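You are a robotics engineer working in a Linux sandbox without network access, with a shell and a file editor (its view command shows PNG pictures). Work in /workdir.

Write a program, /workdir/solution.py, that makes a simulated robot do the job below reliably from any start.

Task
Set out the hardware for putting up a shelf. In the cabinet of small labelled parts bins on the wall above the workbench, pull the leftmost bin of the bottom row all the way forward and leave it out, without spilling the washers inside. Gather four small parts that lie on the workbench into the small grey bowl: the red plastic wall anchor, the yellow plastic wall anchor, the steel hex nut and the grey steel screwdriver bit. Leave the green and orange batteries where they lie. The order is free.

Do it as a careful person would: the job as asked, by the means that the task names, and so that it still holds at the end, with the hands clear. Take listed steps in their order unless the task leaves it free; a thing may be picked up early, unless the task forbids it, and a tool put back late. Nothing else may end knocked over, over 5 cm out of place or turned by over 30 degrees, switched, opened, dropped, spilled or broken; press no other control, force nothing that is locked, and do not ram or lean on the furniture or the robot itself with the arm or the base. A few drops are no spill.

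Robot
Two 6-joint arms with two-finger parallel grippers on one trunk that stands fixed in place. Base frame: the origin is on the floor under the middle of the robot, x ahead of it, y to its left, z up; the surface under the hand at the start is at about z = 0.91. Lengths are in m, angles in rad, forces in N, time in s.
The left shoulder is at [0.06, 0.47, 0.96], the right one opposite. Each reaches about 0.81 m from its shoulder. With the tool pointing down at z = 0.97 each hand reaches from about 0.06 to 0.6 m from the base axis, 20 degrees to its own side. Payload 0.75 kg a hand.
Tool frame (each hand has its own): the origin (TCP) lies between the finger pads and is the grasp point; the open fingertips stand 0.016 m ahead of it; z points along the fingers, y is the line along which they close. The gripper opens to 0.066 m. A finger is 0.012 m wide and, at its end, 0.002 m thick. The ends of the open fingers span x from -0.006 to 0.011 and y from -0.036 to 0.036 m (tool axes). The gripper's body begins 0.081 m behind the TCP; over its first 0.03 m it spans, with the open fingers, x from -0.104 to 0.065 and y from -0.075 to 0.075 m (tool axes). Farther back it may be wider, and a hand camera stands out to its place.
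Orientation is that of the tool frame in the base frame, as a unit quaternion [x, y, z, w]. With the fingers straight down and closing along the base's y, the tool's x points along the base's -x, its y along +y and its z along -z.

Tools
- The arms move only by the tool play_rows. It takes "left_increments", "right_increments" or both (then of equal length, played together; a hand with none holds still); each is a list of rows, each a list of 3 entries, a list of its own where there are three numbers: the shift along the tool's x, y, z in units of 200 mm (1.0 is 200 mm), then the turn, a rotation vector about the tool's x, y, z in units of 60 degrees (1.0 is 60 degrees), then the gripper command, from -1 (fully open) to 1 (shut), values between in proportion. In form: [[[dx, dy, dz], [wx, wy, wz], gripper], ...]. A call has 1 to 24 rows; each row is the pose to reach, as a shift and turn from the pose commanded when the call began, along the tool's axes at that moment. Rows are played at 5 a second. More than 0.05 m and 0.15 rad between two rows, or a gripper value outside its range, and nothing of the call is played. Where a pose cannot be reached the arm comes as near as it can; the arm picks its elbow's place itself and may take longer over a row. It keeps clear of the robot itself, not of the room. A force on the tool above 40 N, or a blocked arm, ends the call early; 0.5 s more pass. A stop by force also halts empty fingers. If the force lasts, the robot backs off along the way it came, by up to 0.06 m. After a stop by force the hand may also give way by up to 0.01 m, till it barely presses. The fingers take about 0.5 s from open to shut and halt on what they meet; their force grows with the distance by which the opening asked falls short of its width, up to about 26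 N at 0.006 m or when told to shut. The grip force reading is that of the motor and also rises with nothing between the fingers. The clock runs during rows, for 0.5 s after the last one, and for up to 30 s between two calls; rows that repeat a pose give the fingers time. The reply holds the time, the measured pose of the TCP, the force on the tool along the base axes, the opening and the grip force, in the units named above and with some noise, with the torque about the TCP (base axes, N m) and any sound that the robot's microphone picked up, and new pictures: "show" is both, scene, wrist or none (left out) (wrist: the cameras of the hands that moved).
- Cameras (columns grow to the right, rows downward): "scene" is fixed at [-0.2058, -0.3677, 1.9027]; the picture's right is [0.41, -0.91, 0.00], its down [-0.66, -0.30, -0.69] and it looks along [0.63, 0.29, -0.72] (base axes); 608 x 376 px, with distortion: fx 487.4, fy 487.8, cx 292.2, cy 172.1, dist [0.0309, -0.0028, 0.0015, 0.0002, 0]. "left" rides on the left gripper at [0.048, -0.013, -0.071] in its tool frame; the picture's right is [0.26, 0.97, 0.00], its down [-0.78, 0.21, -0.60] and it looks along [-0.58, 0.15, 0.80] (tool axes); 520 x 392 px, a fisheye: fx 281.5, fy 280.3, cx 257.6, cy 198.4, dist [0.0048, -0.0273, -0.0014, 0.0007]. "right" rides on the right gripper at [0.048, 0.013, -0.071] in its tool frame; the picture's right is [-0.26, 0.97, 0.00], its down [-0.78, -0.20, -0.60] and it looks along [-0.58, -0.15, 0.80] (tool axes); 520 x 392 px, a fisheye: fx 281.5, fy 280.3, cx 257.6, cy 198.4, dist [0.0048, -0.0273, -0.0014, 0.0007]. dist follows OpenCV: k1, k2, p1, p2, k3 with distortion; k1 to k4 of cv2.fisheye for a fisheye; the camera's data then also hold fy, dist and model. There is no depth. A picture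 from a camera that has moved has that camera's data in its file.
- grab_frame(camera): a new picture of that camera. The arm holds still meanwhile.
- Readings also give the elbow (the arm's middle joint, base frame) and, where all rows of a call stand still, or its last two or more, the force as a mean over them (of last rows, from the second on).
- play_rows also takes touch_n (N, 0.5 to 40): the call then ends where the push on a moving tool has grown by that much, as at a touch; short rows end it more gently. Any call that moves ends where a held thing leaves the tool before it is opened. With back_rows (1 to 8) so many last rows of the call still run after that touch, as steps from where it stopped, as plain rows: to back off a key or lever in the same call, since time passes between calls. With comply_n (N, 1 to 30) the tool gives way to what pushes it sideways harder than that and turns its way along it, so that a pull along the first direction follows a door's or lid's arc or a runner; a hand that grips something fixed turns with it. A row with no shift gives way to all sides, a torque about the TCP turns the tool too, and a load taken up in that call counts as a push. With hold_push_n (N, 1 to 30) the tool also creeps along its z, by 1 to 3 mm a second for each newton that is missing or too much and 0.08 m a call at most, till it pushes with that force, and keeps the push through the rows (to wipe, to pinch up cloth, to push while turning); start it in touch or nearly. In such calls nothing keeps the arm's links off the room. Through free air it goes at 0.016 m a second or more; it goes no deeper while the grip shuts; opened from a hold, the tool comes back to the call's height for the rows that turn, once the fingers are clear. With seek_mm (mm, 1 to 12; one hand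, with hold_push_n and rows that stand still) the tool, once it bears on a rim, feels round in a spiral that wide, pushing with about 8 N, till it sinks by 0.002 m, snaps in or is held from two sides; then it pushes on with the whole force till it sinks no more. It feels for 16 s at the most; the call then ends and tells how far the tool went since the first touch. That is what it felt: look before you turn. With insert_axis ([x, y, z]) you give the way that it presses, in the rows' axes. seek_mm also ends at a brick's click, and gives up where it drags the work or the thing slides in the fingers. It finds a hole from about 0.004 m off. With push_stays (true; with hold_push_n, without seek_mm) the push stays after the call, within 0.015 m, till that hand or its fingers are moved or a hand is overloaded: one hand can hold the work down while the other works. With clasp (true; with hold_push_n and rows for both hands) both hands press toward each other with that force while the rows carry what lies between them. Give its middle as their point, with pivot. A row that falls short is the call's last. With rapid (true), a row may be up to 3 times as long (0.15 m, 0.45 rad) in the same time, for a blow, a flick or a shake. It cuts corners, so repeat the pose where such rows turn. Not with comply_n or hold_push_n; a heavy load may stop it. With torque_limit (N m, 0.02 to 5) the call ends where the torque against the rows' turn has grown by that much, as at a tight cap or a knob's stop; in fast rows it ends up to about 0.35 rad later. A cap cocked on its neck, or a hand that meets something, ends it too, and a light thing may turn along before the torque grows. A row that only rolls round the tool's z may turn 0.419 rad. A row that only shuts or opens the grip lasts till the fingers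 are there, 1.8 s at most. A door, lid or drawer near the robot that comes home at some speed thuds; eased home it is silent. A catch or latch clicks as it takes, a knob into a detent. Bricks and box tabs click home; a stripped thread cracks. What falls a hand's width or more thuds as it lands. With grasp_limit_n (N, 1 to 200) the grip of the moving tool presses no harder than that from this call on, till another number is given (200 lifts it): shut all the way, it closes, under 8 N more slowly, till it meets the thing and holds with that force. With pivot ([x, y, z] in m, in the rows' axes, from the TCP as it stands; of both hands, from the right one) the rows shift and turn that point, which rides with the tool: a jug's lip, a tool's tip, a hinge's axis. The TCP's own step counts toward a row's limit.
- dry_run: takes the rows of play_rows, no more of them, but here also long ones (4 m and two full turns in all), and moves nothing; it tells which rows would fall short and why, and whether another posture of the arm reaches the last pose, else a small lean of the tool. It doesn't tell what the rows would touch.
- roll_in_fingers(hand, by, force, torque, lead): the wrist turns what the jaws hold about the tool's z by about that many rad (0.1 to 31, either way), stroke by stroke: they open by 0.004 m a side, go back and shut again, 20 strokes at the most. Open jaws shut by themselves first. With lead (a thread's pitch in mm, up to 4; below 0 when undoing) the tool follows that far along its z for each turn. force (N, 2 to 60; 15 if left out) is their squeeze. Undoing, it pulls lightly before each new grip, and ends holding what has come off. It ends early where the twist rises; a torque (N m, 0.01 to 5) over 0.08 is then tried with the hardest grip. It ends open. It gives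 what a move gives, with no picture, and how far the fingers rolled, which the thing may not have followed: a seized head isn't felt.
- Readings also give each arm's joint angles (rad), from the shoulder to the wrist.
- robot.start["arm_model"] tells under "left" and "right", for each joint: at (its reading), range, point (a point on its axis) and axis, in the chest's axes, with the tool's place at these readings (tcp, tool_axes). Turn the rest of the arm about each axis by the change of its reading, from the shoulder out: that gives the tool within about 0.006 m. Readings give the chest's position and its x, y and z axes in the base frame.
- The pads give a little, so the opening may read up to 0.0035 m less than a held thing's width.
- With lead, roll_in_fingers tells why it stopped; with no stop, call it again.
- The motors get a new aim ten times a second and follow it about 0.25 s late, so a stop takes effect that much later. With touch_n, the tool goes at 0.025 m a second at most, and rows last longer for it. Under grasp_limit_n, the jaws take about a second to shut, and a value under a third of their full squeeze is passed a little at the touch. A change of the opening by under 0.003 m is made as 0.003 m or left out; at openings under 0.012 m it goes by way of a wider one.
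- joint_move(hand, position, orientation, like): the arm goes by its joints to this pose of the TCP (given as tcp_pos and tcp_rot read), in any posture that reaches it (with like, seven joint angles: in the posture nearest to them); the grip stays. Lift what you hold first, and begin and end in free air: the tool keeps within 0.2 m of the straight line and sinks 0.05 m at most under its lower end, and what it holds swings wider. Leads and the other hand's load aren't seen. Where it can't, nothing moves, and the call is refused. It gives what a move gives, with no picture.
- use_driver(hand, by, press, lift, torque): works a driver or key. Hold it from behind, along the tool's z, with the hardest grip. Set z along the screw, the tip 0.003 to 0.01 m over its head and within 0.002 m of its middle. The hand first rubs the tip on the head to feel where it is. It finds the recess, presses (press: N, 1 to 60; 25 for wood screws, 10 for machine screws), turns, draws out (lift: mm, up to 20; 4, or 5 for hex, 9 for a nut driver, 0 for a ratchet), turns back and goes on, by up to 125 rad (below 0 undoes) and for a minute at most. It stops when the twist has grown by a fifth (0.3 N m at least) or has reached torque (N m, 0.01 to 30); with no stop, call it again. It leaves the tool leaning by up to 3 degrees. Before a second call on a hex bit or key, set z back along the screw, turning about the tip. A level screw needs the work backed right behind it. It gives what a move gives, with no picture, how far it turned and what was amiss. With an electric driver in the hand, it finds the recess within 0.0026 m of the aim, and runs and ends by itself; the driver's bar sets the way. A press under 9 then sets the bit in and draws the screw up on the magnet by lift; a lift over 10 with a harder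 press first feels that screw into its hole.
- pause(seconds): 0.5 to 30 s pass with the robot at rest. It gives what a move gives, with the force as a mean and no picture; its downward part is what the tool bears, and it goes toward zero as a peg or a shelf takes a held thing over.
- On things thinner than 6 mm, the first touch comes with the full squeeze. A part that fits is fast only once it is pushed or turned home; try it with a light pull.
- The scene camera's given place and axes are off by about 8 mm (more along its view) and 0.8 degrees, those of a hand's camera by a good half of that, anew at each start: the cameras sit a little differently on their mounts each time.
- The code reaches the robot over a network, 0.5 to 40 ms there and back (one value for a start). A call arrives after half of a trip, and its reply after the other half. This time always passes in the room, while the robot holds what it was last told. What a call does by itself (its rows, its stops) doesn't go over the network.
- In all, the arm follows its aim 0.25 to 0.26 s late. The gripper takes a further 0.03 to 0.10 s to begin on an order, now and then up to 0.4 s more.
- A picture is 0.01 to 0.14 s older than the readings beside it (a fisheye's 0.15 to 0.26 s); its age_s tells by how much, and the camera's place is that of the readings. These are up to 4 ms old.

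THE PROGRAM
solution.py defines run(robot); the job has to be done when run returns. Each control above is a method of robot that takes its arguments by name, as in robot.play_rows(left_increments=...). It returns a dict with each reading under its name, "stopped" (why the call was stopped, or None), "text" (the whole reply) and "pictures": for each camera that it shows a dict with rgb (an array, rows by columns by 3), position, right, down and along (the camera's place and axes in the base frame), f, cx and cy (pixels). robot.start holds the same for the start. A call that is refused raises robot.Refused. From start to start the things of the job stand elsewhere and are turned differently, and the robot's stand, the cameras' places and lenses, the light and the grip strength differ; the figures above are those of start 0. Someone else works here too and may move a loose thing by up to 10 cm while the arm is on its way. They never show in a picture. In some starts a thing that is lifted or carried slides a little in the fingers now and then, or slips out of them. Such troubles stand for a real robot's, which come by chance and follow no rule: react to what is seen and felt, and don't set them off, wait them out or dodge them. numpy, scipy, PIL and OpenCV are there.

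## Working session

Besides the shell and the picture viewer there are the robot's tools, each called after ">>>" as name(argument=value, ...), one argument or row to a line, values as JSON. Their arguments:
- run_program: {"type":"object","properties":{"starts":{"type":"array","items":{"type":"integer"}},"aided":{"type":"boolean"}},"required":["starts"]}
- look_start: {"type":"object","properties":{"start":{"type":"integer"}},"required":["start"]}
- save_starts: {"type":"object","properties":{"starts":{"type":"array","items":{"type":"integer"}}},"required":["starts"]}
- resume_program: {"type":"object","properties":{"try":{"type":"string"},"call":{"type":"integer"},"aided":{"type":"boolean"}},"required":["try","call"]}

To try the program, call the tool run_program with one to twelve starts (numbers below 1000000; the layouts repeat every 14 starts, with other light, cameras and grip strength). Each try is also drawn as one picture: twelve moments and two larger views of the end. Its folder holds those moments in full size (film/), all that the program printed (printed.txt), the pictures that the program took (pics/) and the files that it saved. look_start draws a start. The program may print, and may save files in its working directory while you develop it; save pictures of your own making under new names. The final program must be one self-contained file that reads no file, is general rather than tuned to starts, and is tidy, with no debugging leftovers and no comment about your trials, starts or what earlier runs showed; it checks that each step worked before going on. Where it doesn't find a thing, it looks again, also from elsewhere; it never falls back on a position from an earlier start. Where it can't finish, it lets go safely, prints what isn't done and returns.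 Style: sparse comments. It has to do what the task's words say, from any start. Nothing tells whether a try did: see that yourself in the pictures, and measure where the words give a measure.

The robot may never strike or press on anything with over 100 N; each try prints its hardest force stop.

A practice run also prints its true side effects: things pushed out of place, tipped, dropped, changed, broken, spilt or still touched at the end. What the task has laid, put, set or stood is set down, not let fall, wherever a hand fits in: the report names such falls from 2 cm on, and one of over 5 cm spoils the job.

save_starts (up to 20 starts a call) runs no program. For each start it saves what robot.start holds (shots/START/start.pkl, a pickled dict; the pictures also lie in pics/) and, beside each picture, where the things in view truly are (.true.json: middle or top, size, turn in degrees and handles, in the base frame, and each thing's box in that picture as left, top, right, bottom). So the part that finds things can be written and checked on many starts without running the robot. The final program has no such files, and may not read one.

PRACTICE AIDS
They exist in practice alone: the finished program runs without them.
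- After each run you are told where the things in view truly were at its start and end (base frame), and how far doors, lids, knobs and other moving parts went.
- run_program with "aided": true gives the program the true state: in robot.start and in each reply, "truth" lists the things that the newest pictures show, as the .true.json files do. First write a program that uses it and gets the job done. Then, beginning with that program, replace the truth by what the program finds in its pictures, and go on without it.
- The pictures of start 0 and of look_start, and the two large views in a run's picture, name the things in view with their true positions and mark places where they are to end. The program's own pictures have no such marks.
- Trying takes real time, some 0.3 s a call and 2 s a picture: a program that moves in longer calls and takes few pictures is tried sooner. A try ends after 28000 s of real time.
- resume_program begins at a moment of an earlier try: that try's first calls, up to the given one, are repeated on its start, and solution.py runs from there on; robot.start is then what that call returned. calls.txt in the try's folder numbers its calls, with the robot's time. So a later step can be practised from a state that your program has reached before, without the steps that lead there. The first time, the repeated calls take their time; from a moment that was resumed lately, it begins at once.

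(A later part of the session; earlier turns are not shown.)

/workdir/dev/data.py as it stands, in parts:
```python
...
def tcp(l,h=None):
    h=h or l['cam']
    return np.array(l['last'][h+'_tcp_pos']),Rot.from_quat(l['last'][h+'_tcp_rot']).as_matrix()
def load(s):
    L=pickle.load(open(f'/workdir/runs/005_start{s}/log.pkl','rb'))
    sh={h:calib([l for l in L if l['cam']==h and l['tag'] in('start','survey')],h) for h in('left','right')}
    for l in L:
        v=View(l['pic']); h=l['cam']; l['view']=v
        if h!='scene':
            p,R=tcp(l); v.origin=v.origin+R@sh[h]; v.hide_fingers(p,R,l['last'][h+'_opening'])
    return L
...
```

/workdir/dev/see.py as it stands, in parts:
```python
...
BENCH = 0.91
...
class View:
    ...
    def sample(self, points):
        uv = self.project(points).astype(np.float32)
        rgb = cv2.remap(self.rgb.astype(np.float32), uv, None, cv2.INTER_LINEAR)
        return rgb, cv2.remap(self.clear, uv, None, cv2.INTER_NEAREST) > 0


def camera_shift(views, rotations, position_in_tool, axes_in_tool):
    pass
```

View /workdir/v/a.png

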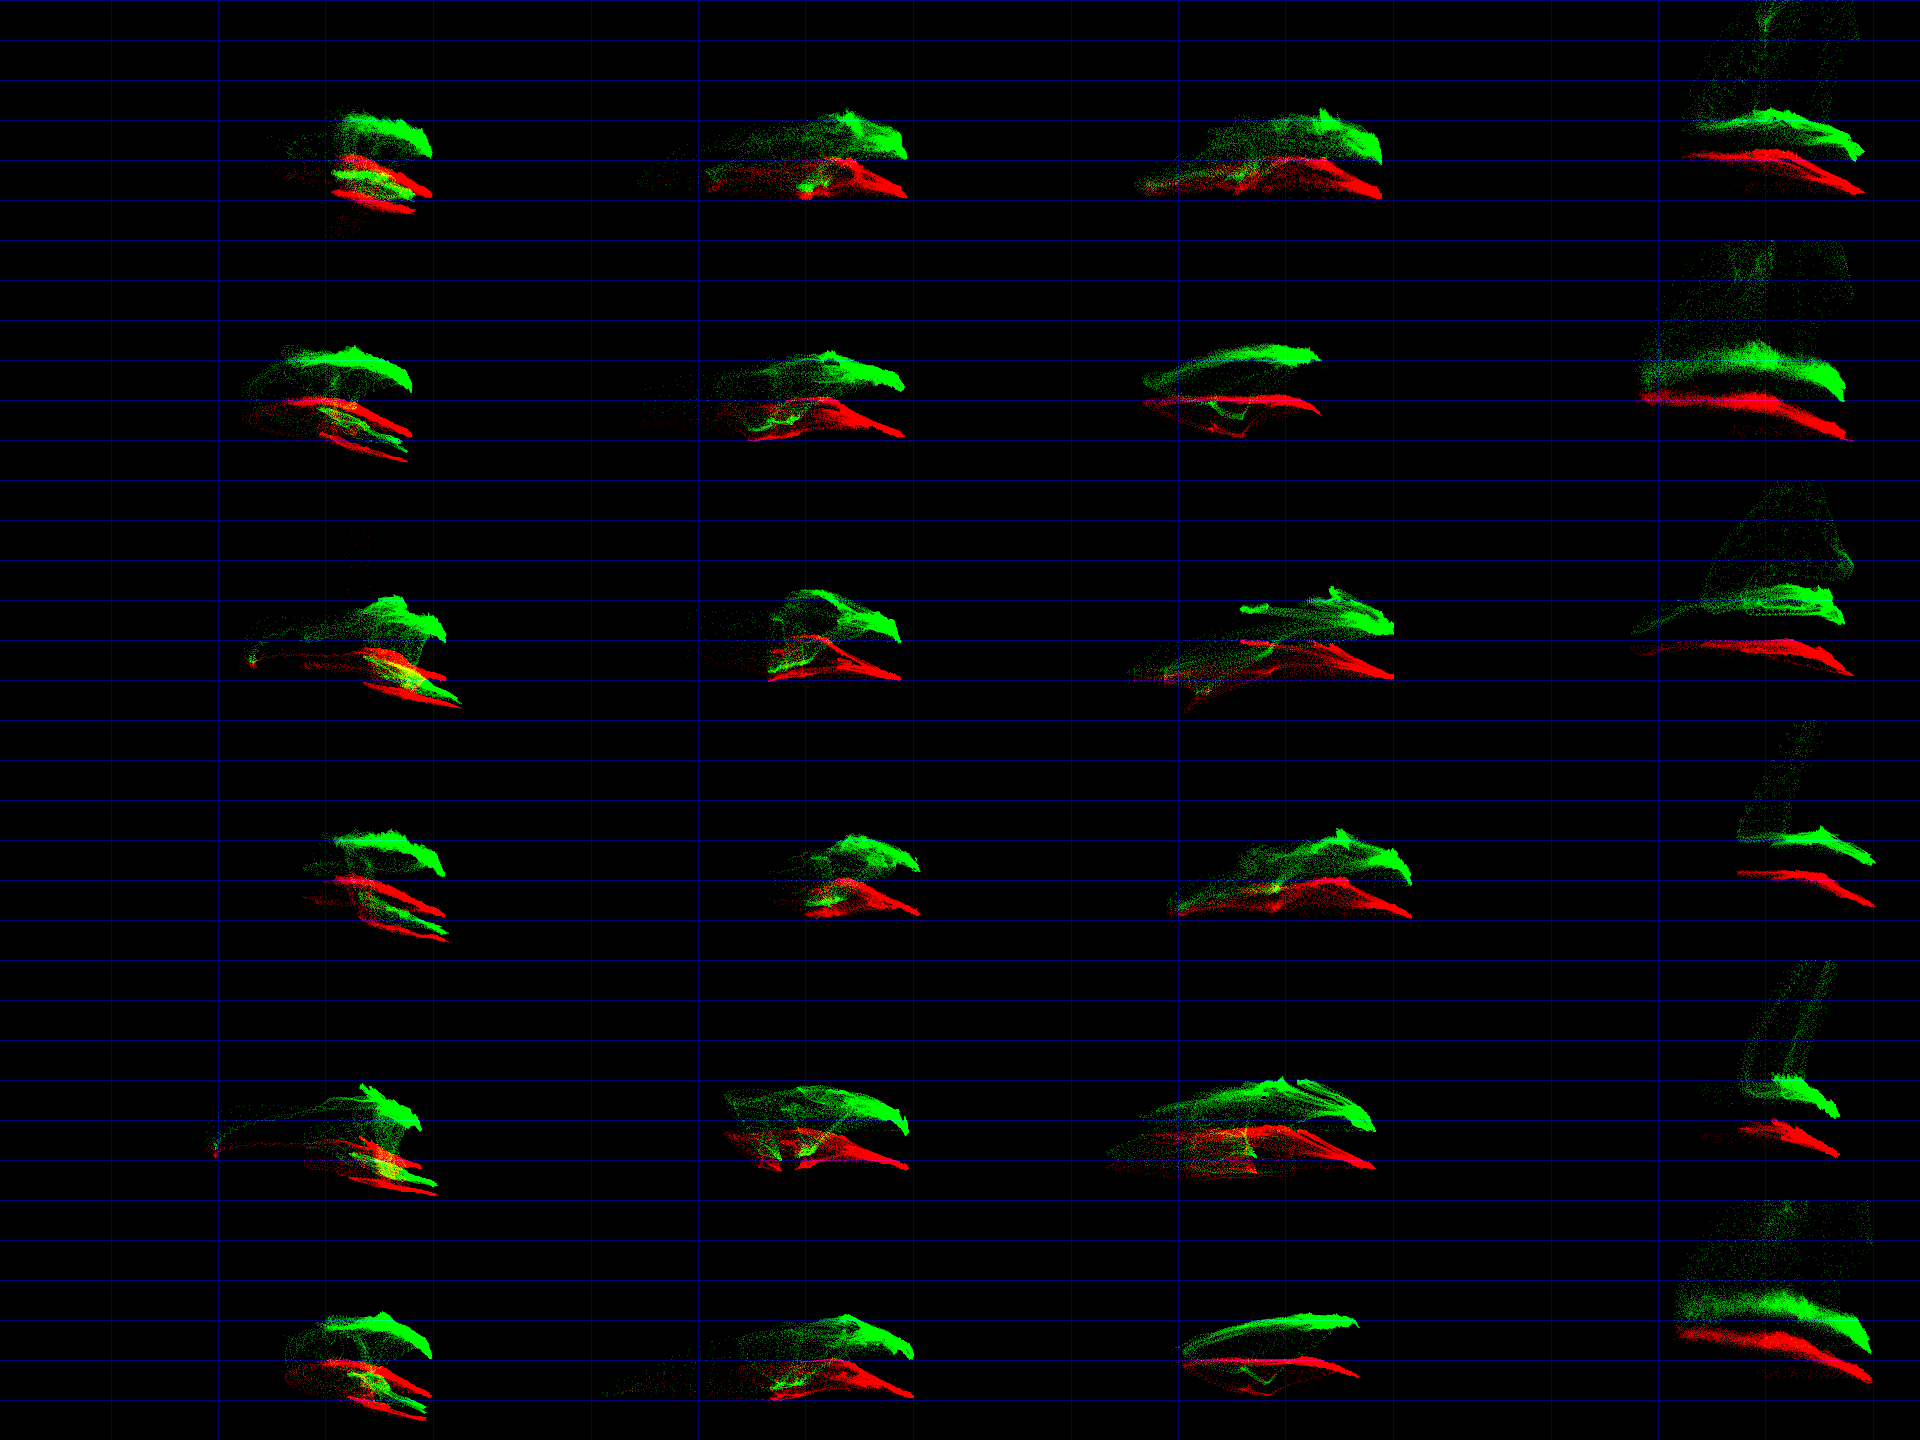

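```bash
cd /workdir && python3 - <<'E'
s=open('dev/see.py').read()
s=s[:s.index('def camera_shift')]
s+='''
from collections import namedtuple
Kind = namedtuple("Kind", "length width tint")
PARTS = {
    "hex nut": Kind(0.020, 0.020, (-0.14, -0.24)),
    "screwdriver bit": Kind(0.050, 0.007, (-0.14, -0.24)),
    "red anchor": Kind(0.035, 0.009, (0.55, -0.25)),
    "yellow anchor": Kind(0.035, 0.009, (-0.08, 0.45)),
}
Sighting = namedtuple("Sighting", "score xy yaw")
BOWL_RADIUS, BOWL_HEIGHT = 0.06, 0.053


def blur(image, sigma):
    return cv2.GaussianBlur(image, (0, 0), sigma)


def ramp(x, low, high):
    return np.clip((x - low) / (high - low), 0, 1).astype(np.float32)


def correlate(image, kernel):
    return cv2.filter2D(image, -1, kernel.astype(np.float32), borderType=cv2.BORDER_CONSTANT)


def offsets(half, pitch):
    n = round(half / pitch)
    return np.stack(np.mgrid[-n:n + 1, -n:n + 1], -1) * pitch


class Plan:
    """A view redrawn on a level plane, with each cell's tint against the wood of the bench."""

    def __init__(self, view, centre, half, pitch, height=0.004):
        self.pitch = pitch
        self.xy = offsets(half, pitch) + centre[:2]
        rgb, seen = view.sample(np.dstack([self.xy, np.full(self.xy.shape[:2], BENCH + height)]))
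        self.seen = seen.astype(np.float32)
        log = np.log(blur(rgb, 0.8) + 1)
        self.light = log[..., 1]
        # Bright pixels are paler than their surface.
        tint = log[..., :2] - log[..., 1:] + 0.31 * np.maximum(log[..., :1] - np.log(105), 0)
        wood = np.array([0.41, 0.62])
        for spread in (0.2, 0.1):
            like = seen & (np.linalg.norm(tint - wood, axis=2) < spread)
            if like.any():
                wood = np.median(tint[like], axis=0)
        self.tint = (tint - wood).astype(np.float32)
        self.strength = np.linalg.norm(self.tint, axis=2) + 1e-6
        self.taken = ramp(self.strength, 0.1, 0.24) * self.seen

    def likeness(self, tint):
        along = self.tint @ tint / np.linalg.norm(tint)
        return ramp(along / np.linalg.norm(tint), 0.25, 0.9) * ramp(along / self.strength, 0.7, 0.9) * self.seen

    def mean(self, image, kernel):
        share = correlate(self.seen, kernel / kernel.sum())
        return correlate(image, kernel / kernel.sum()) / np.maximum(share, 0.8)

    def peaks(self, score, least, apart):
        size = 2 * round(apart / self.pitch) + 1
        top = (score >= cv2.dilate(score, np.ones((size, size), np.uint8))) & (score > least)
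        return list(zip(*np.nonzero(top)))


def find_parts(plan, name, least=0.5):
    kind = PARTS[name]
    colour = plan.likeness(kind.tint)
    cells = offsets(kind.length / 2 + 0.012, plan.pitch)
    if name == "hex nut":
        r = np.linalg.norm(cells, axis=2)
        ring = plan.mean(colour, (r > 0.006) & (r < 0.009))
        around = plan.mean(plan.taken + 0.4 * (1 - plan.seen), (r > 0.014) & (r < 0.019))
        scores = [ring - 1.5 * around]
    else:
        scores = []
        for yaw in np.arange(24) * np.pi / 24:
            a, b = np.abs(cells @ [np.cos(yaw), np.sin(yaw)]), np.abs(cells @ [-np.sin(yaw), np.cos(yaw)])
            a, b = a - kind.length / 2, b - kind.width / 2
            body = plan.mean(colour, (a < -0.002) & (b < -0.001))
            sides = plan.mean(plan.taken + 0.4 * (1 - plan.seen), (a < 0) & (b > 0.002) & (b < 0.006))
            ends = plan.mean(plan.taken + 0.4 * (1 - plan.seen), (a > 0.005) & (a < 0.01) & (b < 0))
            scores.append(body - sides - 0.6 * ends)
    best, turn = np.max(scores, 0), np.argmax(scores, 0)
    found = [Sighting(best[at], plan.xy[at], turn[at] * np.pi / 24) for at in plan.peaks(best, least, 0.02)]
    return sorted(found, key=lambda s: -s.score)
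'''
open('dev/see.py','w').write(s)
E
cat > t10.py <<'E'
import sys,time; sys.path.insert(0,'dev')
from data import *
def truth(l):
    T={}
    for t in l['truth']:
        n=t['name']
        if n=='wall anchor': n='red anchor' if t['centre'][1]<0.108 else 'yellow anchor'
        if n=='driver bit': n='screwdriver bit'
        if n in PARTS or n=='small bowl': T[n]=t
    return T
if __name__=='__main__':
  for s in (1,3,6,9,13,17):
    L=load(s); out=[]
    for i,l in enumerate(L):
        if l['cam']=='scene' or l['tag'].split()[0] not in('start','survey','hover'): continue
        p,_=tcp(l); T=truth(l)
        t0=time.time()
        plan=Plan(l['view'],np.array([0.42,p[1]]),0.25,0.001)
        o=[]
        for n in PARTS:
            for f in find_parts(plan,n,0.3):
                e=f.xy-T[n]['centre'][:2] if n in T else np.array([9,9])
                if np.linalg.norm(e)<0.03: o.append(f"{n[:3]} {f.score:.2f}({np.linalg.norm(e)*1000:.0f})")
                else: o.append(f"FALSE {n[:3]} {f.score:.2f}@{f.xy[0]:.2f},{f.xy[1]:.2f}")
        print(s,i,l['tag'][:5],'; '.join(o))
  print(time.time()-t0)
E
python3 t10.py
```

```text
1 1 start FALSE hex 0.39@0.66,-0.68; FALSE hex 0.36@0.29,-0.26; FALSE hex 0.34@0.31,-0.28; scr 0.98(24); FALSE scr 0.50@0.39,-0.62; FALSE scr 0.48@0.26,-0.69; FALSE scr 0.38@0.17,-0.70; FALSE scr 0.36@0.66,-0.69; FALSE scr 0.30@0.56,-0.61
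1 2 start FALSE hex 0.30@0.51,0.50; FALSE scr 0.59@0.46,0.46; FALSE scr 0.57@0.50,0.45; FALSE scr 0.46@0.59,0.45; FALSE scr 0.37@0.65,0.49; FALSE scr 0.34@0.65,0.46; FALSE scr 0.33@0.65,0.72; FALSE scr 0.33@0.67,0.70; FALSE scr 0.33@0.51,0.51; FALSE scr 0.33@0.37,0.48; yel 1.00(16); yel 1.00(17); yel 1.00(18)
1 3 surve hex 1.00(19); FALSE hex 0.56@0.18,-0.54; FALSE hex 0.42@0.18,-0.50; FALSE hex 0.41@0.35,-0.05; FALSE hex 0.41@0.24,-0.54; FALSE hex 0.34@0.28,-0.05; FALSE hex 0.32@0.29,-0.30; FALSE hex 0.32@0.28,-0.27; scr 0.97(20); FALSE scr 0.44@0.19,-0.54; FALSE scr 0.43@0.36,-0.05; FALSE scr 0.43@0.27,-0.05; FALSE scr 0.39@0.24,-0.06; FALSE scr 0.33@0.65,-0.54; FALSE scr 0.33@0.67,-0.52; FALSE yel 0.31@0.62,-0.24
1 4 surve hex 1.00(17); FALSE hex 0.42@0.18,0.11; FALSE hex 0.39@0.65,-0.17; FALSE hex 0.35@0.63,0.01; FALSE hex 0.33@0.30,-0.29; scr 0.94(18); FALSE scr 0.47@0.64,0.00; FALSE scr 0.47@0.65,0.07; FALSE scr 0.43@0.33,-0.10; FALSE scr 0.43@0.35,-0.09; FALSE scr 0.41@0.67,-0.15; FALSE scr 0.38@0.17,0.10; FALSE scr 0.34@0.22,-0.38; FALSE scr 0.34@0.66,-0.18; FALSE yel 0.62@0.67,-0.22; FALSE yel 0.43@0.62,-0.15; FALSE yel 0.37@0.61,-0.23
1 5 surve FALSE scr 0.46@0.24,0.05; FALSE scr 0.37@0.64,0.22; FALSE scr 0.33@0.65,0.54; FALSE scr 0.33@0.67,0.52; FALSE scr 0.30@0.67,0.33; red 0.90(17); yel 1.00(11)
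1 6 surve FALSE hex 0.52@0.18,-0.11; FALSE hex 0.38@0.66,0.23; FALSE hex 0.34@0.63,0.03; FALSE scr 0.49@0.65,-0.03; FALSE scr 0.48@0.65,0.04; FALSE scr 0.39@0.17,-0.10; FALSE scr 0.33@0.23,0.38; FALSE scr 0.31@0.25,0.08; FALSE scr 0.30@0.67,0.23; red 0.99(9); yel 0.88(10)
1 7 hover hex 1.00(12); hex 1.00(13); FALSE hex 0.65@0.65,0.00; FALSE hex 0.39@0.49,-0.24; FALSE hex 0.36@0.28,-0.28; FALSE hex 0.33@0.30,-0.30; scr 0.97(15); FALSE scr 0.51@0.66,0.00; FALSE scr 0.33@0.67,-0.16; FALSE yel 0.37@0.62,-0.16
1 12 hover FALSE hex 0.35@0.28,-0.29; FALSE hex 0.34@0.49,-0.24; scr 0.99(13); FALSE scr 0.33@0.18,-0.06; FALSE scr 0.31@0.52,-0.54; FALSE yel 0.38@0.63,-0.17
1 17 hover FALSE hex 0.35@0.52,-0.13; FALSE scr 0.46@0.38,-0.15; FALSE scr 0.40@0.37,-0.07; red 0.99(4); FALSE yel 0.68@0.63,-0.16; FALSE yel 0.68@0.66,-0.16
1 22 hover FALSE hex 0.36@0.65,0.05; FALSE hex 0.35@0.36,0.47; FALSE scr 0.83@0.66,0.05; FALSE scr 0.41@0.34,0.46; FALSE scr 0.37@0.34,0.54; FALSE scr 0.34@0.64,0.23; FALSE scr 0.33@0.60,0.12; FALSE scr 0.31@0.60,0.06; FALSE scr 0.30@0.51,0.54; yel 1.00(5); yel 1.00(4); yel 1.00(4)
3 1 start hex 0.97(1); FALSE hex 0.44@0.41,-0.71; FALSE hex 0.34@0.40,-0.60; FALSE hex 0.34@0.66,-0.62; FALSE hex 0.31@0.27,-0.71; FALSE scr 0.43@0.18,-0.58; FALSE scr 0.38@0.41,-0.59; FALSE scr 0.36@0.25,-0.67; FALSE scr 0.35@0.66,-0.63; FALSE scr 0.34@0.61,-0.60; FALSE scr 0.34@0.27,-0.71; FALSE scr 0.33@0.59,-0.58; FALSE scr 0.32@0.41,-0.72
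3 2 start FALSE hex 0.35@0.35,0.50; FALSE hex 0.32@0.50,0.54; FALSE hex 0.30@0.66,0.71; FALSE scr 0.38@0.64,0.38; FALSE scr 0.34@0.67,0.70; FALSE scr 0.32@0.55,0.50; FALSE scr 0.31@0.51,0.53
3 3 surve hex 0.83(12); FALSE scr 0.56@0.39,-0.04; FALSE scr 0.49@0.25,-0.05; FALSE scr 0.41@0.26,-0.26; FALSE scr 0.39@0.25,-0.10; FALSE scr 0.37@0.61,-0.30; FALSE scr 0.33@0.64,-0.54; FALSE scr 0.33@0.64,-0.54; FALSE scr 0.33@0.64,-0.54; FALSE scr 0.33@0.67,-0.52; FALSE scr 0.33@0.26,-0.19; FALSE scr 0.32@0.26,-0.32; FALSE yel 0.50@0.67,-0.18
3 4 surve hex 0.98(18); FALSE hex 0.65@0.67,0.11; FALSE hex 0.56@0.67,0.08; FALSE hex 0.49@0.21,-0.38; FALSE hex 0.48@0.52,-0.18; FALSE hex 0.35@0.28,-0.01; scr 0.88(11); FALSE scr 0.73@0.67,0.09; FALSE scr 0.49@0.26,-0.15; FALSE scr 0.44@0.25,0.04; FALSE scr 0.42@0.48,-0.03; FALSE scr 0.41@0.44,-0.05; FALSE scr 0.40@0.27,-0.37; FALSE scr 0.39@0.27,-0.28; FALSE scr 0.38@0.26,-0.09; FALSE scr 0.36@0.23,0.11; FALSE scr 0.34@0.21,-0.37; FALSE scr 0.33@0.17,0.10; FALSE yel 0.48@0.66,-0.09; FALSE yel 0.46@0.66,-0.18
3 5 surve FALSE hex 0.36@0.34,0.50; FALSE hex 0.34@0.18,0.53; FALSE scr 0.49@0.34,0.52; FALSE scr 0.43@0.67,0.51; FALSE scr 0.39@0.59,0.38; FALSE scr 0.39@0.17,0.52; FALSE yel 0.94@0.42,0.32
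3 6 surve FALSE hex 0.37@0.26,-0.02; FALSE hex 0.31@0.50,-0.07; scr 0.96(22); FALSE scr 0.62@0.17,-0.09; FALSE scr 0.61@0.17,-0.04; FALSE scr 0.46@0.23,-0.11; FALSE scr 0.43@0.44,0.01; FALSE scr 0.39@0.62,0.04; FALSE scr 0.38@0.60,0.07; FALSE scr 0.35@0.23,0.11; FALSE scr 0.34@0.54,0.15; FALSE scr 0.32@0.62,0.10; FALSE scr 0.31@0.66,0.10; red 0.96(28); yel 0.86(27); FALSE yel 0.45@0.67,-0.11; FALSE yel 0.41@0.59,-0.12
3 7 hover hex 1.00(7); hex 1.00(8); FALSE hex 0.40@0.51,-0.18; FALSE hex 0.34@0.66,-0.48; FALSE hex 0.32@0.56,-0.03; scr 0.70(7); FALSE scr 0.35@0.55,-0.04; FALSE scr 0.34@0.65,-0.49; FALSE yel 0.57@0.66,-0.09; FALSE yel 0.46@0.66,-0.18
3 12 hover FALSE hex 0.43@0.28,-0.01; scr 0.87(9); FALSE scr 0.41@0.59,0.22; FALSE scr 0.38@0.42,-0.06; FALSE scr 0.37@0.45,-0.07; FALSE scr 0.37@0.39,0.06; FALSE scr 0.36@0.44,0.08; FALSE scr 0.32@0.36,-0.01; red 0.96(19); FALSE yel 0.33@0.66,-0.10; FALSE yel 0.31@0.66,-0.16
3 17 hover FALSE hex 0.30@0.64,0.09; FALSE scr 0.52@0.66,0.03; FALSE scr 0.45@0.66,0.10; FALSE scr 0.33@0.65,0.37; FALSE scr 0.33@0.67,0.35; red 0.98(8); FALSE yel 0.85@0.65,-0.12
3 22 hover FALSE hex 0.43@0.38,0.58; FALSE hex 0.32@0.38,0.51; FALSE hex 0.31@0.44,0.19; FALSE scr 0.35@0.63,0.29; FALSE scr 0.34@0.50,0.57; FALSE scr 0.34@0.39,0.58; FALSE scr 0.33@0.39,0.52; yel 0.92(11)
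6 1 start hex 0.97(5); FALSE scr 0.40@0.65,-0.72; FALSE scr 0.38@0.56,-0.48; FALSE scr 0.35@0.58,-0.46; FALSE yel 0.46@0.66,-0.35
6 2 start FALSE hex 0.36@0.58,0.40; FALSE hex 0.35@0.62,0.39; FALSE hex 0.31@0.18,0.71; FALSE scr 0.50@0.63,0.39; FALSE scr 0.48@0.48,0.39; FALSE scr 0.46@0.53,0.39; FALSE scr 0.45@0.56,0.39; FALSE scr 0.42@0.38,0.39; FALSE scr 0.41@0.59,0.39; FALSE scr 0.33@0.65,0.72; FALSE scr 0.33@0.67,0.70; FALSE scr 0.32@0.49,0.46; FALSE scr 0.31@0.51,0.43
6 3 surve hex 0.73(7); FALSE hex 0.56@0.18,-0.53; FALSE scr 0.51@0.24,-0.53; FALSE scr 0.45@0.32,-0.07; FALSE scr 0.37@0.17,-0.53; FALSE scr 0.37@0.25,-0.07; FALSE scr 0.37@0.32,-0.12; FALSE scr 0.36@0.25,-0.13; FALSE scr 0.34@0.24,-0.39; FALSE scr 0.33@0.64,-0.54; FALSE scr 0.33@0.64,-0.54; FALSE scr 0.33@0.64,-0.54; FALSE scr 0.33@0.67,-0.53; FALSE scr 0.33@0.25,-0.37; FALSE scr 0.32@0.25,-0.24; FALSE scr 0.31@0.25,-0.30; FALSE yel 0.32@0.63,-0.27
6 4 surve FALSE hex 0.38@0.40,-0.22; FALSE hex 0.31@0.37,-0.21; FALSE hex 0.30@0.18,0.11; scr 0.98(6); FALSE scr 0.51@0.66,-0.05; FALSE scr 0.49@0.66,-0.12; FALSE scr 0.44@0.33,-0.07; FALSE scr 0.44@0.40,-0.05; FALSE scr 0.43@0.32,-0.09; FALSE scr 0.42@0.37,-0.05; FALSE scr 0.42@0.37,-0.18; FALSE scr 0.42@0.45,-0.10; FALSE scr 0.42@0.43,-0.07; FALSE scr 0.42@0.40,-0.18; FALSE scr 0.42@0.34,-0.16; FALSE scr 0.42@0.43,-0.16; FALSE scr 0.39@0.25,-0.35; FALSE scr 0.37@0.19,0.12; FALSE scr 0.31@0.59,0.03
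6 5 surve FALSE hex 0.37@0.24,0.05; FALSE hex 0.36@0.18,0.53; FALSE hex 0.34@0.36,0.39; FALSE hex 0.32@0.51,0.42; FALSE scr 0.45@0.25,0.07; FALSE scr 0.36@0.36,0.40; FALSE scr 0.35@0.19,0.54; FALSE scr 0.33@0.67,0.52; FALSE scr 0.32@0.25,0.29; FALSE scr 0.31@0.67,0.26
6 6 surve FALSE hex 0.31@0.64,-0.03; FALSE hex 0.30@0.59,0.00; FALSE scr 0.49@0.66,-0.09; FALSE scr 0.45@0.66,-0.03; FALSE scr 0.38@0.26,-0.11; FALSE scr 0.36@0.64,0.16; FALSE scr 0.35@0.19,-0.12; FALSE scr 0.31@0.26,0.18; FALSE red 0.91@0.40,0.03; FALSE yel 0.99@0.38,0.12
6 7 hover hex 1.00(3); FALSE hex 0.34@0.41,-0.22; FALSE hex 0.34@0.38,-0.22; scr 0.95(5); FALSE scr 0.48@0.25,-0.65; FALSE scr 0.34@0.57,-0.47; FALSE yel 0.48@0.65,-0.36
6 12 hover FALSE hex 0.51@0.66,-0.46; FALSE hex 0.44@0.57,-0.46; FALSE hex 0.41@0.57,0.03; FALSE hex 0.39@0.62,-0.46; FALSE hex 0.38@0.66,-0.05; FALSE hex 0.37@0.65,-0.11; FALSE hex 0.35@0.40,-0.22; FALSE hex 0.34@0.38,-0.22; scr 0.99(3); FALSE scr 0.67@0.59,-0.46; FALSE scr 0.64@0.65,-0.46; FALSE scr 0.55@0.66,-0.05; FALSE scr 0.52@0.43,-0.13; FALSE scr 0.46@0.66,-0.12; FALSE scr 0.42@0.32,-0.13; FALSE scr 0.39@0.29,-0.08; FALSE scr 0.30@0.57,0.03
6 17 hover FALSE hex 0.45@0.50,-0.18; FALSE hex 0.38@0.66,0.29; FALSE hex 0.31@0.63,-0.03; FALSE scr 0.48@0.65,-0.09; FALSE scr 0.45@0.64,-0.02; FALSE scr 0.44@0.62,-0.05; FALSE scr 0.40@0.51,-0.18; FALSE scr 0.40@0.65,0.29; FALSE scr 0.35@0.58,0.03; FALSE scr 0.35@0.58,0.03; FALSE scr 0.34@0.55,0.00; FALSE scr 0.32@0.43,0.06; FALSE red 0.86@0.40,0.03; FALSE yel 1.00@0.38,0.12
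6 23 hover FALSE hex 0.33@0.66,0.27; FALSE hex 0.30@0.60,-0.01; FALSE scr 0.47@0.64,-0.09; FALSE scr 0.44@0.65,-0.03; FALSE scr 0.40@0.62,-0.05; FALSE scr 0.40@0.65,0.27; FALSE scr 0.32@0.59,-0.02; FALSE scr 0.31@0.44,0.05; FALSE yel 1.00@0.38,0.11; FALSE yel 1.00@0.38,0.11
9 1 start hex 1.00(3); FALSE hex 0.57@0.25,-0.71; FALSE hex 0.52@0.39,-0.71; FALSE hex 0.51@0.18,-0.71; FALSE hex 0.38@0.66,-0.70; FALSE scr 0.37@0.39,-0.71; FALSE scr 0.37@0.38,-0.66; FALSE scr 0.36@0.24,-0.68; FALSE scr 0.34@0.66,-0.70; FALSE scr 0.33@0.19,-0.72; FALSE scr 0.31@0.25,-0.71
9 2 start FALSE hex 0.39@0.66,0.48; FALSE hex 0.35@0.66,0.52; FALSE hex 0.32@0.52,0.52; FALSE scr 0.67@0.47,0.47; FALSE scr 0.62@0.55,0.48; FALSE scr 0.46@0.66,0.48; FALSE scr 0.42@0.60,0.48; FALSE scr 0.39@0.67,0.34; FALSE scr 0.37@0.66,0.72; FALSE scr 0.34@0.51,0.53; FALSE scr 0.34@0.37,0.49; yel 0.81(14)
9 3 surve hex 1.00(1); FALSE hex 0.33@0.41,-0.26; FALSE hex 0.31@0.50,-0.24; scr 0.98(5); FALSE scr 0.43@0.39,-0.04; FALSE scr 0.42@0.25,-0.06; FALSE scr 0.33@0.65,-0.54; FALSE scr 0.33@0.67,-0.52; FALSE scr 0.32@0.17,-0.52; FALSE yel 0.48@0.65,-0.25
9 4 surve hex 0.98(3); FALSE hex 0.36@0.66,0.06; FALSE hex 0.35@0.18,0.11; FALSE hex 0.33@0.65,-0.00; FALSE scr 0.49@0.66,0.06; FALSE scr 0.44@0.46,-0.05; FALSE scr 0.42@0.42,-0.07; scr 0.42(12); FALSE scr 0.41@0.48,-0.01; FALSE scr 0.40@0.66,-0.00; FALSE scr 0.33@0.17,0.10; red 0.98(4); FALSE yel 0.50@0.65,-0.16
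9 5 surve FALSE scr 0.43@0.66,0.24; FALSE scr 0.40@0.66,0.54; FALSE scr 0.40@0.26,0.07; FALSE scr 0.35@0.65,0.36; FALSE scr 0.33@0.36,0.53; yel 0.84(13)
9 6 surve FALSE hex 0.64@0.66,0.04; FALSE hex 0.63@0.66,-0.01; FALSE scr 0.49@0.66,-0.01; FALSE scr 0.40@0.48,-0.03; FALSE scr 0.39@0.45,0.00; FALSE scr 0.38@0.19,-0.12; FALSE scr 0.34@0.66,0.04; FALSE scr 0.31@0.39,0.02; FALSE scr 0.30@0.58,0.09; red 0.93(11); yel 0.93(13)
9 7 hover hex 1.00(1); FALSE hex 0.60@0.41,-0.59; FALSE hex 0.46@0.55,-0.10; FALSE hex 0.41@0.18,-0.10; FALSE hex 0.33@0.41,-0.26; FALSE hex 0.30@0.50,-0.24; scr 0.96(8); FALSE scr 0.51@0.54,-0.10; FALSE scr 0.51@0.41,-0.59; FALSE scr 0.38@0.18,-0.10; FALSE scr 0.36@0.67,-0.38; FALSE scr 0.31@0.25,-0.57; FALSE scr 0.31@0.58,-0.36; FALSE yel 0.36@0.63,-0.16; FALSE yel 0.32@0.67,-0.23
9 12 hover FALSE hex 0.33@0.42,-0.26; scr 1.00(2); FALSE scr 0.35@0.36,-0.02; FALSE scr 0.32@0.37,-0.07; FALSE yel 0.46@0.65,-0.25; FALSE yel 0.45@0.65,-0.16
9 17 hover FALSE hex 0.32@0.54,-0.13; FALSE scr 0.39@0.41,-0.14; FALSE scr 0.39@0.50,-0.09; FALSE scr 0.38@0.48,-0.12; FALSE scr 0.37@0.38,-0.12; FALSE scr 0.35@0.59,0.18; FALSE scr 0.32@0.43,0.13; FALSE scr 0.31@0.54,-0.13; red 0.96(6); FALSE yel 0.53@0.66,-0.20
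9 22 hover FALSE hex 0.65@0.66,0.05; FALSE hex 0.61@0.67,-0.01; FALSE hex 0.45@0.66,0.48; FALSE hex 0.39@0.34,0.46; FALSE hex 0.34@0.59,0.48; FALSE hex 0.34@0.56,0.47; FALSE hex 0.32@0.49,0.48; FALSE hex 0.32@0.63,0.07; FALSE scr 0.57@0.65,0.48; FALSE scr 0.50@0.66,-0.01; FALSE scr 0.43@0.58,0.48; FALSE scr 0.43@0.61,0.48; FALSE scr 0.43@0.35,0.47; FALSE scr 0.42@0.53,0.47; FALSE scr 0.42@0.50,0.47; FALSE scr 0.37@0.46,0.09; FALSE scr 0.33@0.42,-0.02; FALSE scr 0.33@0.61,0.15; FALSE scr 0.32@0.67,0.04; FALSE scr 0.32@0.62,0.06; FALSE scr 0.31@0.44,0.14; yel 0.87(7)
13 1 start hex 0.99(8); scr 0.75(7); FALSE scr 0.62@0.22,-0.72; FALSE scr 0.38@0.65,-0.72; FALSE scr 0.37@0.58,-0.46; FALSE scr 0.36@0.56,-0.49; FALSE yel 0.59@0.66,-0.35
13 2 start FALSE hex 0.37@0.57,0.38; FALSE hex 0.37@0.66,0.38; FALSE hex 0.34@0.62,0.38; FALSE scr 0.51@0.66,0.38; FALSE scr 0.47@0.19,0.72; FALSE scr 0.45@0.50,0.38; FALSE scr 0.42@0.53,0.38; FALSE scr 0.42@0.56,0.38; FALSE scr 0.41@0.59,0.38; FALSE scr 0.40@0.66,0.72; FALSE scr 0.34@0.52,0.44; FALSE scr 0.32@0.38,0.40; FALSE scr 0.30@0.54,0.42
13 3 surve hex 0.95(8); FALSE hex 0.44@0.17,-0.52; FALSE hex 0.41@0.49,-0.35; FALSE hex 0.34@0.67,-0.34; FALSE hex 0.33@0.41,-0.26; FALSE hex 0.32@0.67,-0.29; scr 0.98(10); FALSE scr 0.47@0.24,-0.53; FALSE scr 0.46@0.25,-0.23; FALSE scr 0.44@0.17,-0.51; FALSE scr 0.43@0.37,-0.08; FALSE scr 0.42@0.35,-0.09; FALSE scr 0.42@0.24,-0.30; FALSE scr 0.40@0.25,-0.13; FALSE scr 0.40@0.33,-0.16; FALSE scr 0.33@0.64,-0.54; FALSE scr 0.33@0.64,-0.54; FALSE scr 0.33@0.64,-0.54; FALSE scr 0.33@0.64,-0.54; FALSE scr 0.33@0.65,-0.54; FALSE scr 0.33@0.65,-0.54; FALSE scr 0.32@0.25,-0.06; FALSE yel 0.33@0.63,-0.36
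13 4 surve hex 0.93(11); FALSE hex 0.38@0.40,-0.26; FALSE hex 0.38@0.44,-0.29; FALSE hex 0.34@0.18,0.11; scr 0.97(13); FALSE scr 0.49@0.65,-0.12; FALSE scr 0.49@0.65,-0.06; FALSE scr 0.44@0.34,-0.12; FALSE scr 0.43@0.37,-0.11; FALSE scr 0.42@0.40,-0.10; FALSE scr 0.42@0.34,-0.21; FALSE scr 0.42@0.38,-0.23; FALSE scr 0.42@0.33,-0.18; FALSE scr 0.41@0.46,-0.17; FALSE scr 0.41@0.33,-0.14; FALSE scr 0.39@0.19,0.11; FALSE scr 0.38@0.25,-0.14; FALSE scr 0.34@0.24,-0.37; FALSE scr 0.31@0.58,0.07; FALSE scr 0.30@0.58,0.03
13 5 surve FALSE hex 0.35@0.35,0.36; FALSE hex 0.33@0.18,0.50; FALSE hex 0.31@0.50,0.40; FALSE scr 0.41@0.25,0.25; FALSE scr 0.40@0.65,0.54; FALSE scr 0.38@0.64,0.24; FALSE scr 0.38@0.64,0.40; FALSE scr 0.37@0.25,0.20; FALSE scr 0.33@0.49,0.41; FALSE scr 0.32@0.36,0.37; FALSE scr 0.31@0.34,0.36; yel 0.97(14)
13 6 surve FALSE hex 0.56@0.49,0.37; FALSE hex 0.48@0.66,-0.12; FALSE hex 0.36@0.66,-0.06; FALSE hex 0.35@0.35,0.35; FALSE hex 0.33@0.25,-0.12; FALSE hex 0.30@0.59,-0.02; FALSE scr 0.62@0.50,0.37; FALSE scr 0.48@0.35,0.37; FALSE scr 0.46@0.19,-0.12; FALSE scr 0.35@0.66,-0.05; FALSE scr 0.35@0.23,-0.12; FALSE scr 0.34@0.67,-0.10; FALSE scr 0.31@0.33,0.35; yel 1.00(14)
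13 7 hover hex 1.00(3); FALSE hex 0.39@0.66,-0.05; FALSE hex 0.34@0.65,-0.12; FALSE hex 0.32@0.42,-0.26; scr 0.99(5); FALSE scr 0.55@0.66,-0.05; FALSE scr 0.46@0.33,-0.13; FALSE scr 0.42@0.43,-0.18; FALSE scr 0.42@0.66,-0.12; FALSE scr 0.31@0.57,-0.54; FALSE yel 0.39@0.64,-0.27
13 12 hover FALSE hex 0.41@0.66,-0.06; FALSE hex 0.36@0.42,-0.26; FALSE hex 0.33@0.65,-0.12; scr 0.99(4); FALSE scr 0.55@0.66,-0.05; FALSE scr 0.54@0.67,-0.30; FALSE scr 0.41@0.33,-0.06; FALSE scr 0.40@0.33,-0.17; FALSE scr 0.39@0.31,-0.09; FALSE scr 0.36@0.66,-0.12; FALSE scr 0.31@0.55,-0.49; FALSE yel 0.33@0.63,-0.29
13 17 hover FALSE hex 0.35@0.45,-0.20; FALSE hex 0.33@0.67,-0.07; FALSE hex 0.32@0.61,-0.03; FALSE scr 0.83@0.67,-0.09; FALSE scr 0.39@0.52,-0.17; FALSE scr 0.35@0.44,-0.20; red 0.97(18)
13 23 hover FALSE hex 0.37@0.36,0.36; FALSE hex 0.31@0.49,0.39; FALSE scr 0.46@0.61,-0.01; FALSE scr 0.35@0.65,0.14; FALSE scr 0.32@0.51,0.38; FALSE scr 0.32@0.65,0.46; FALSE scr 0.32@0.26,0.01; FALSE scr 0.31@0.36,0.38; FALSE scr 0.31@0.50,0.46; FALSE scr 0.30@0.48,0.44; yel 0.99(8)
17 1 start hex 0.89(2); FALSE hex 0.35@0.66,-0.62; FALSE hex 0.35@0.40,-0.60; FALSE scr 0.40@0.27,-0.71; FALSE scr 0.39@0.41,-0.59; FALSE scr 0.39@0.41,-0.59; FALSE scr 0.39@0.41,-0.59; FALSE scr 0.39@0.41,-0.59; FALSE scr 0.39@0.41,-0.59; FALSE scr 0.39@0.41,-0.59; FALSE scr 0.39@0.41,-0.59; FALSE scr 0.39@0.41,-0.59; FALSE scr 0.37@0.25,-0.67; FALSE scr 0.35@0.61,-0.60; FALSE scr 0.33@0.66,-0.63; FALSE scr 0.33@0.17,-0.71; FALSE scr 0.32@0.59,-0.58; FALSE scr 0.31@0.25,-0.23
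17 2 start FALSE hex 0.36@0.36,0.50; FALSE hex 0.32@0.66,0.71; FALSE hex 0.31@0.50,0.54; FALSE scr 0.48@0.64,0.38; FALSE scr 0.41@0.25,0.23; FALSE scr 0.39@0.64,0.50; FALSE scr 0.33@0.34,0.50; FALSE scr 0.33@0.67,0.70; FALSE scr 0.32@0.55,0.50; FALSE scr 0.31@0.51,0.53
17 3 surve hex 0.51(12); FALSE scr 0.36@0.19,-0.53; FALSE scr 0.36@0.61,-0.29; FALSE scr 0.33@0.65,-0.54; FALSE scr 0.33@0.67,-0.53; FALSE scr 0.33@0.59,-0.32; FALSE red 0.38@0.26,-0.54; FALSE red 0.30@0.35,-0.54; FALSE yel 0.44@0.67,-0.17
17 4 surve hex 0.99(18); FALSE hex 0.54@0.52,-0.18; FALSE hex 0.53@0.67,0.11; FALSE hex 0.46@0.67,0.08; FALSE hex 0.44@0.28,-0.01; FALSE hex 0.31@0.25,0.11; FALSE scr 0.93@0.67,0.10; scr 0.82(12); FALSE scr 0.48@0.25,0.09; FALSE scr 0.40@0.21,-0.37; FALSE scr 0.40@0.48,-0.03; FALSE scr 0.40@0.43,-0.05; FALSE scr 0.40@0.19,0.12; FALSE scr 0.32@0.50,0.03; FALSE scr 0.31@0.25,-0.38; FALSE yel 0.49@0.66,-0.18; FALSE yel 0.41@0.66,-0.09
17 5 surve FALSE hex 0.37@0.34,0.50; FALSE scr 0.55@0.23,0.06; FALSE scr 0.49@0.34,0.51; FALSE scr 0.39@0.67,0.51; FALSE scr 0.38@0.17,0.51; FALSE scr 0.36@0.24,0.31; FALSE scr 0.31@0.67,0.30; FALSE scr 0.31@0.23,0.15; yel 0.92(28)
17 6 surve FALSE hex 0.43@0.50,-0.08; FALSE hex 0.37@0.26,-0.02; FALSE hex 0.31@0.17,-0.11; FALSE hex 0.31@0.61,0.09; FALSE hex 0.31@0.23,-0.11; scr 0.93(21); FALSE scr 0.55@0.17,-0.10; FALSE scr 0.45@0.23,-0.11; FALSE scr 0.44@0.44,0.00; FALSE scr 0.42@0.46,-0.02; FALSE scr 0.41@0.64,0.03; FALSE scr 0.33@0.55,0.15; FALSE scr 0.30@0.60,0.08; red 0.96(25); yel 0.80(29); FALSE yel 0.49@0.66,-0.11; FALSE yel 0.47@0.61,-0.11
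17 7 hover hex 1.00(7); hex 1.00(8); hex 1.00(8); hex 1.00(9); FALSE hex 0.45@0.51,-0.18; FALSE hex 0.38@0.56,-0.03; FALSE hex 0.38@0.28,-0.02; FALSE hex 0.32@0.27,-0.05; scr 0.77(4); FALSE scr 0.32@0.55,-0.04; FALSE yel 0.56@0.66,-0.09; FALSE yel 0.48@0.66,-0.18
17 12 hover FALSE hex 0.49@0.28,-0.01; FALSE hex 0.33@0.60,0.22; scr 0.81(10); FALSE scr 0.42@0.42,-0.07; FALSE scr 0.39@0.46,0.08; FALSE scr 0.39@0.39,0.06; FALSE scr 0.37@0.59,0.22; FALSE scr 0.33@0.43,0.21; red 0.95(19); FALSE yel 0.32@0.66,-0.15
17 17 hover FALSE hex 0.31@0.64,0.09; FALSE hex 0.30@0.56,0.22; FALSE scr 0.51@0.66,0.03; FALSE scr 0.45@0.66,0.10; FALSE scr 0.33@0.65,0.38; FALSE scr 0.33@0.67,0.36; FALSE scr 0.33@0.60,0.37; FALSE scr 0.32@0.54,0.23; red 0.98(9); yel 0.39(10)
17 22 hover FALSE hex 0.41@0.38,0.50; FALSE hex 0.41@0.38,0.58; FALSE hex 0.31@0.44,0.19; FALSE scr 0.40@0.66,0.28; FALSE scr 0.39@0.38,0.52; FALSE scr 0.33@0.49,0.56; FALSE scr 0.33@0.38,0.57; FALSE scr 0.31@0.50,0.52; yel 0.88(13)
8.723790407180786
```

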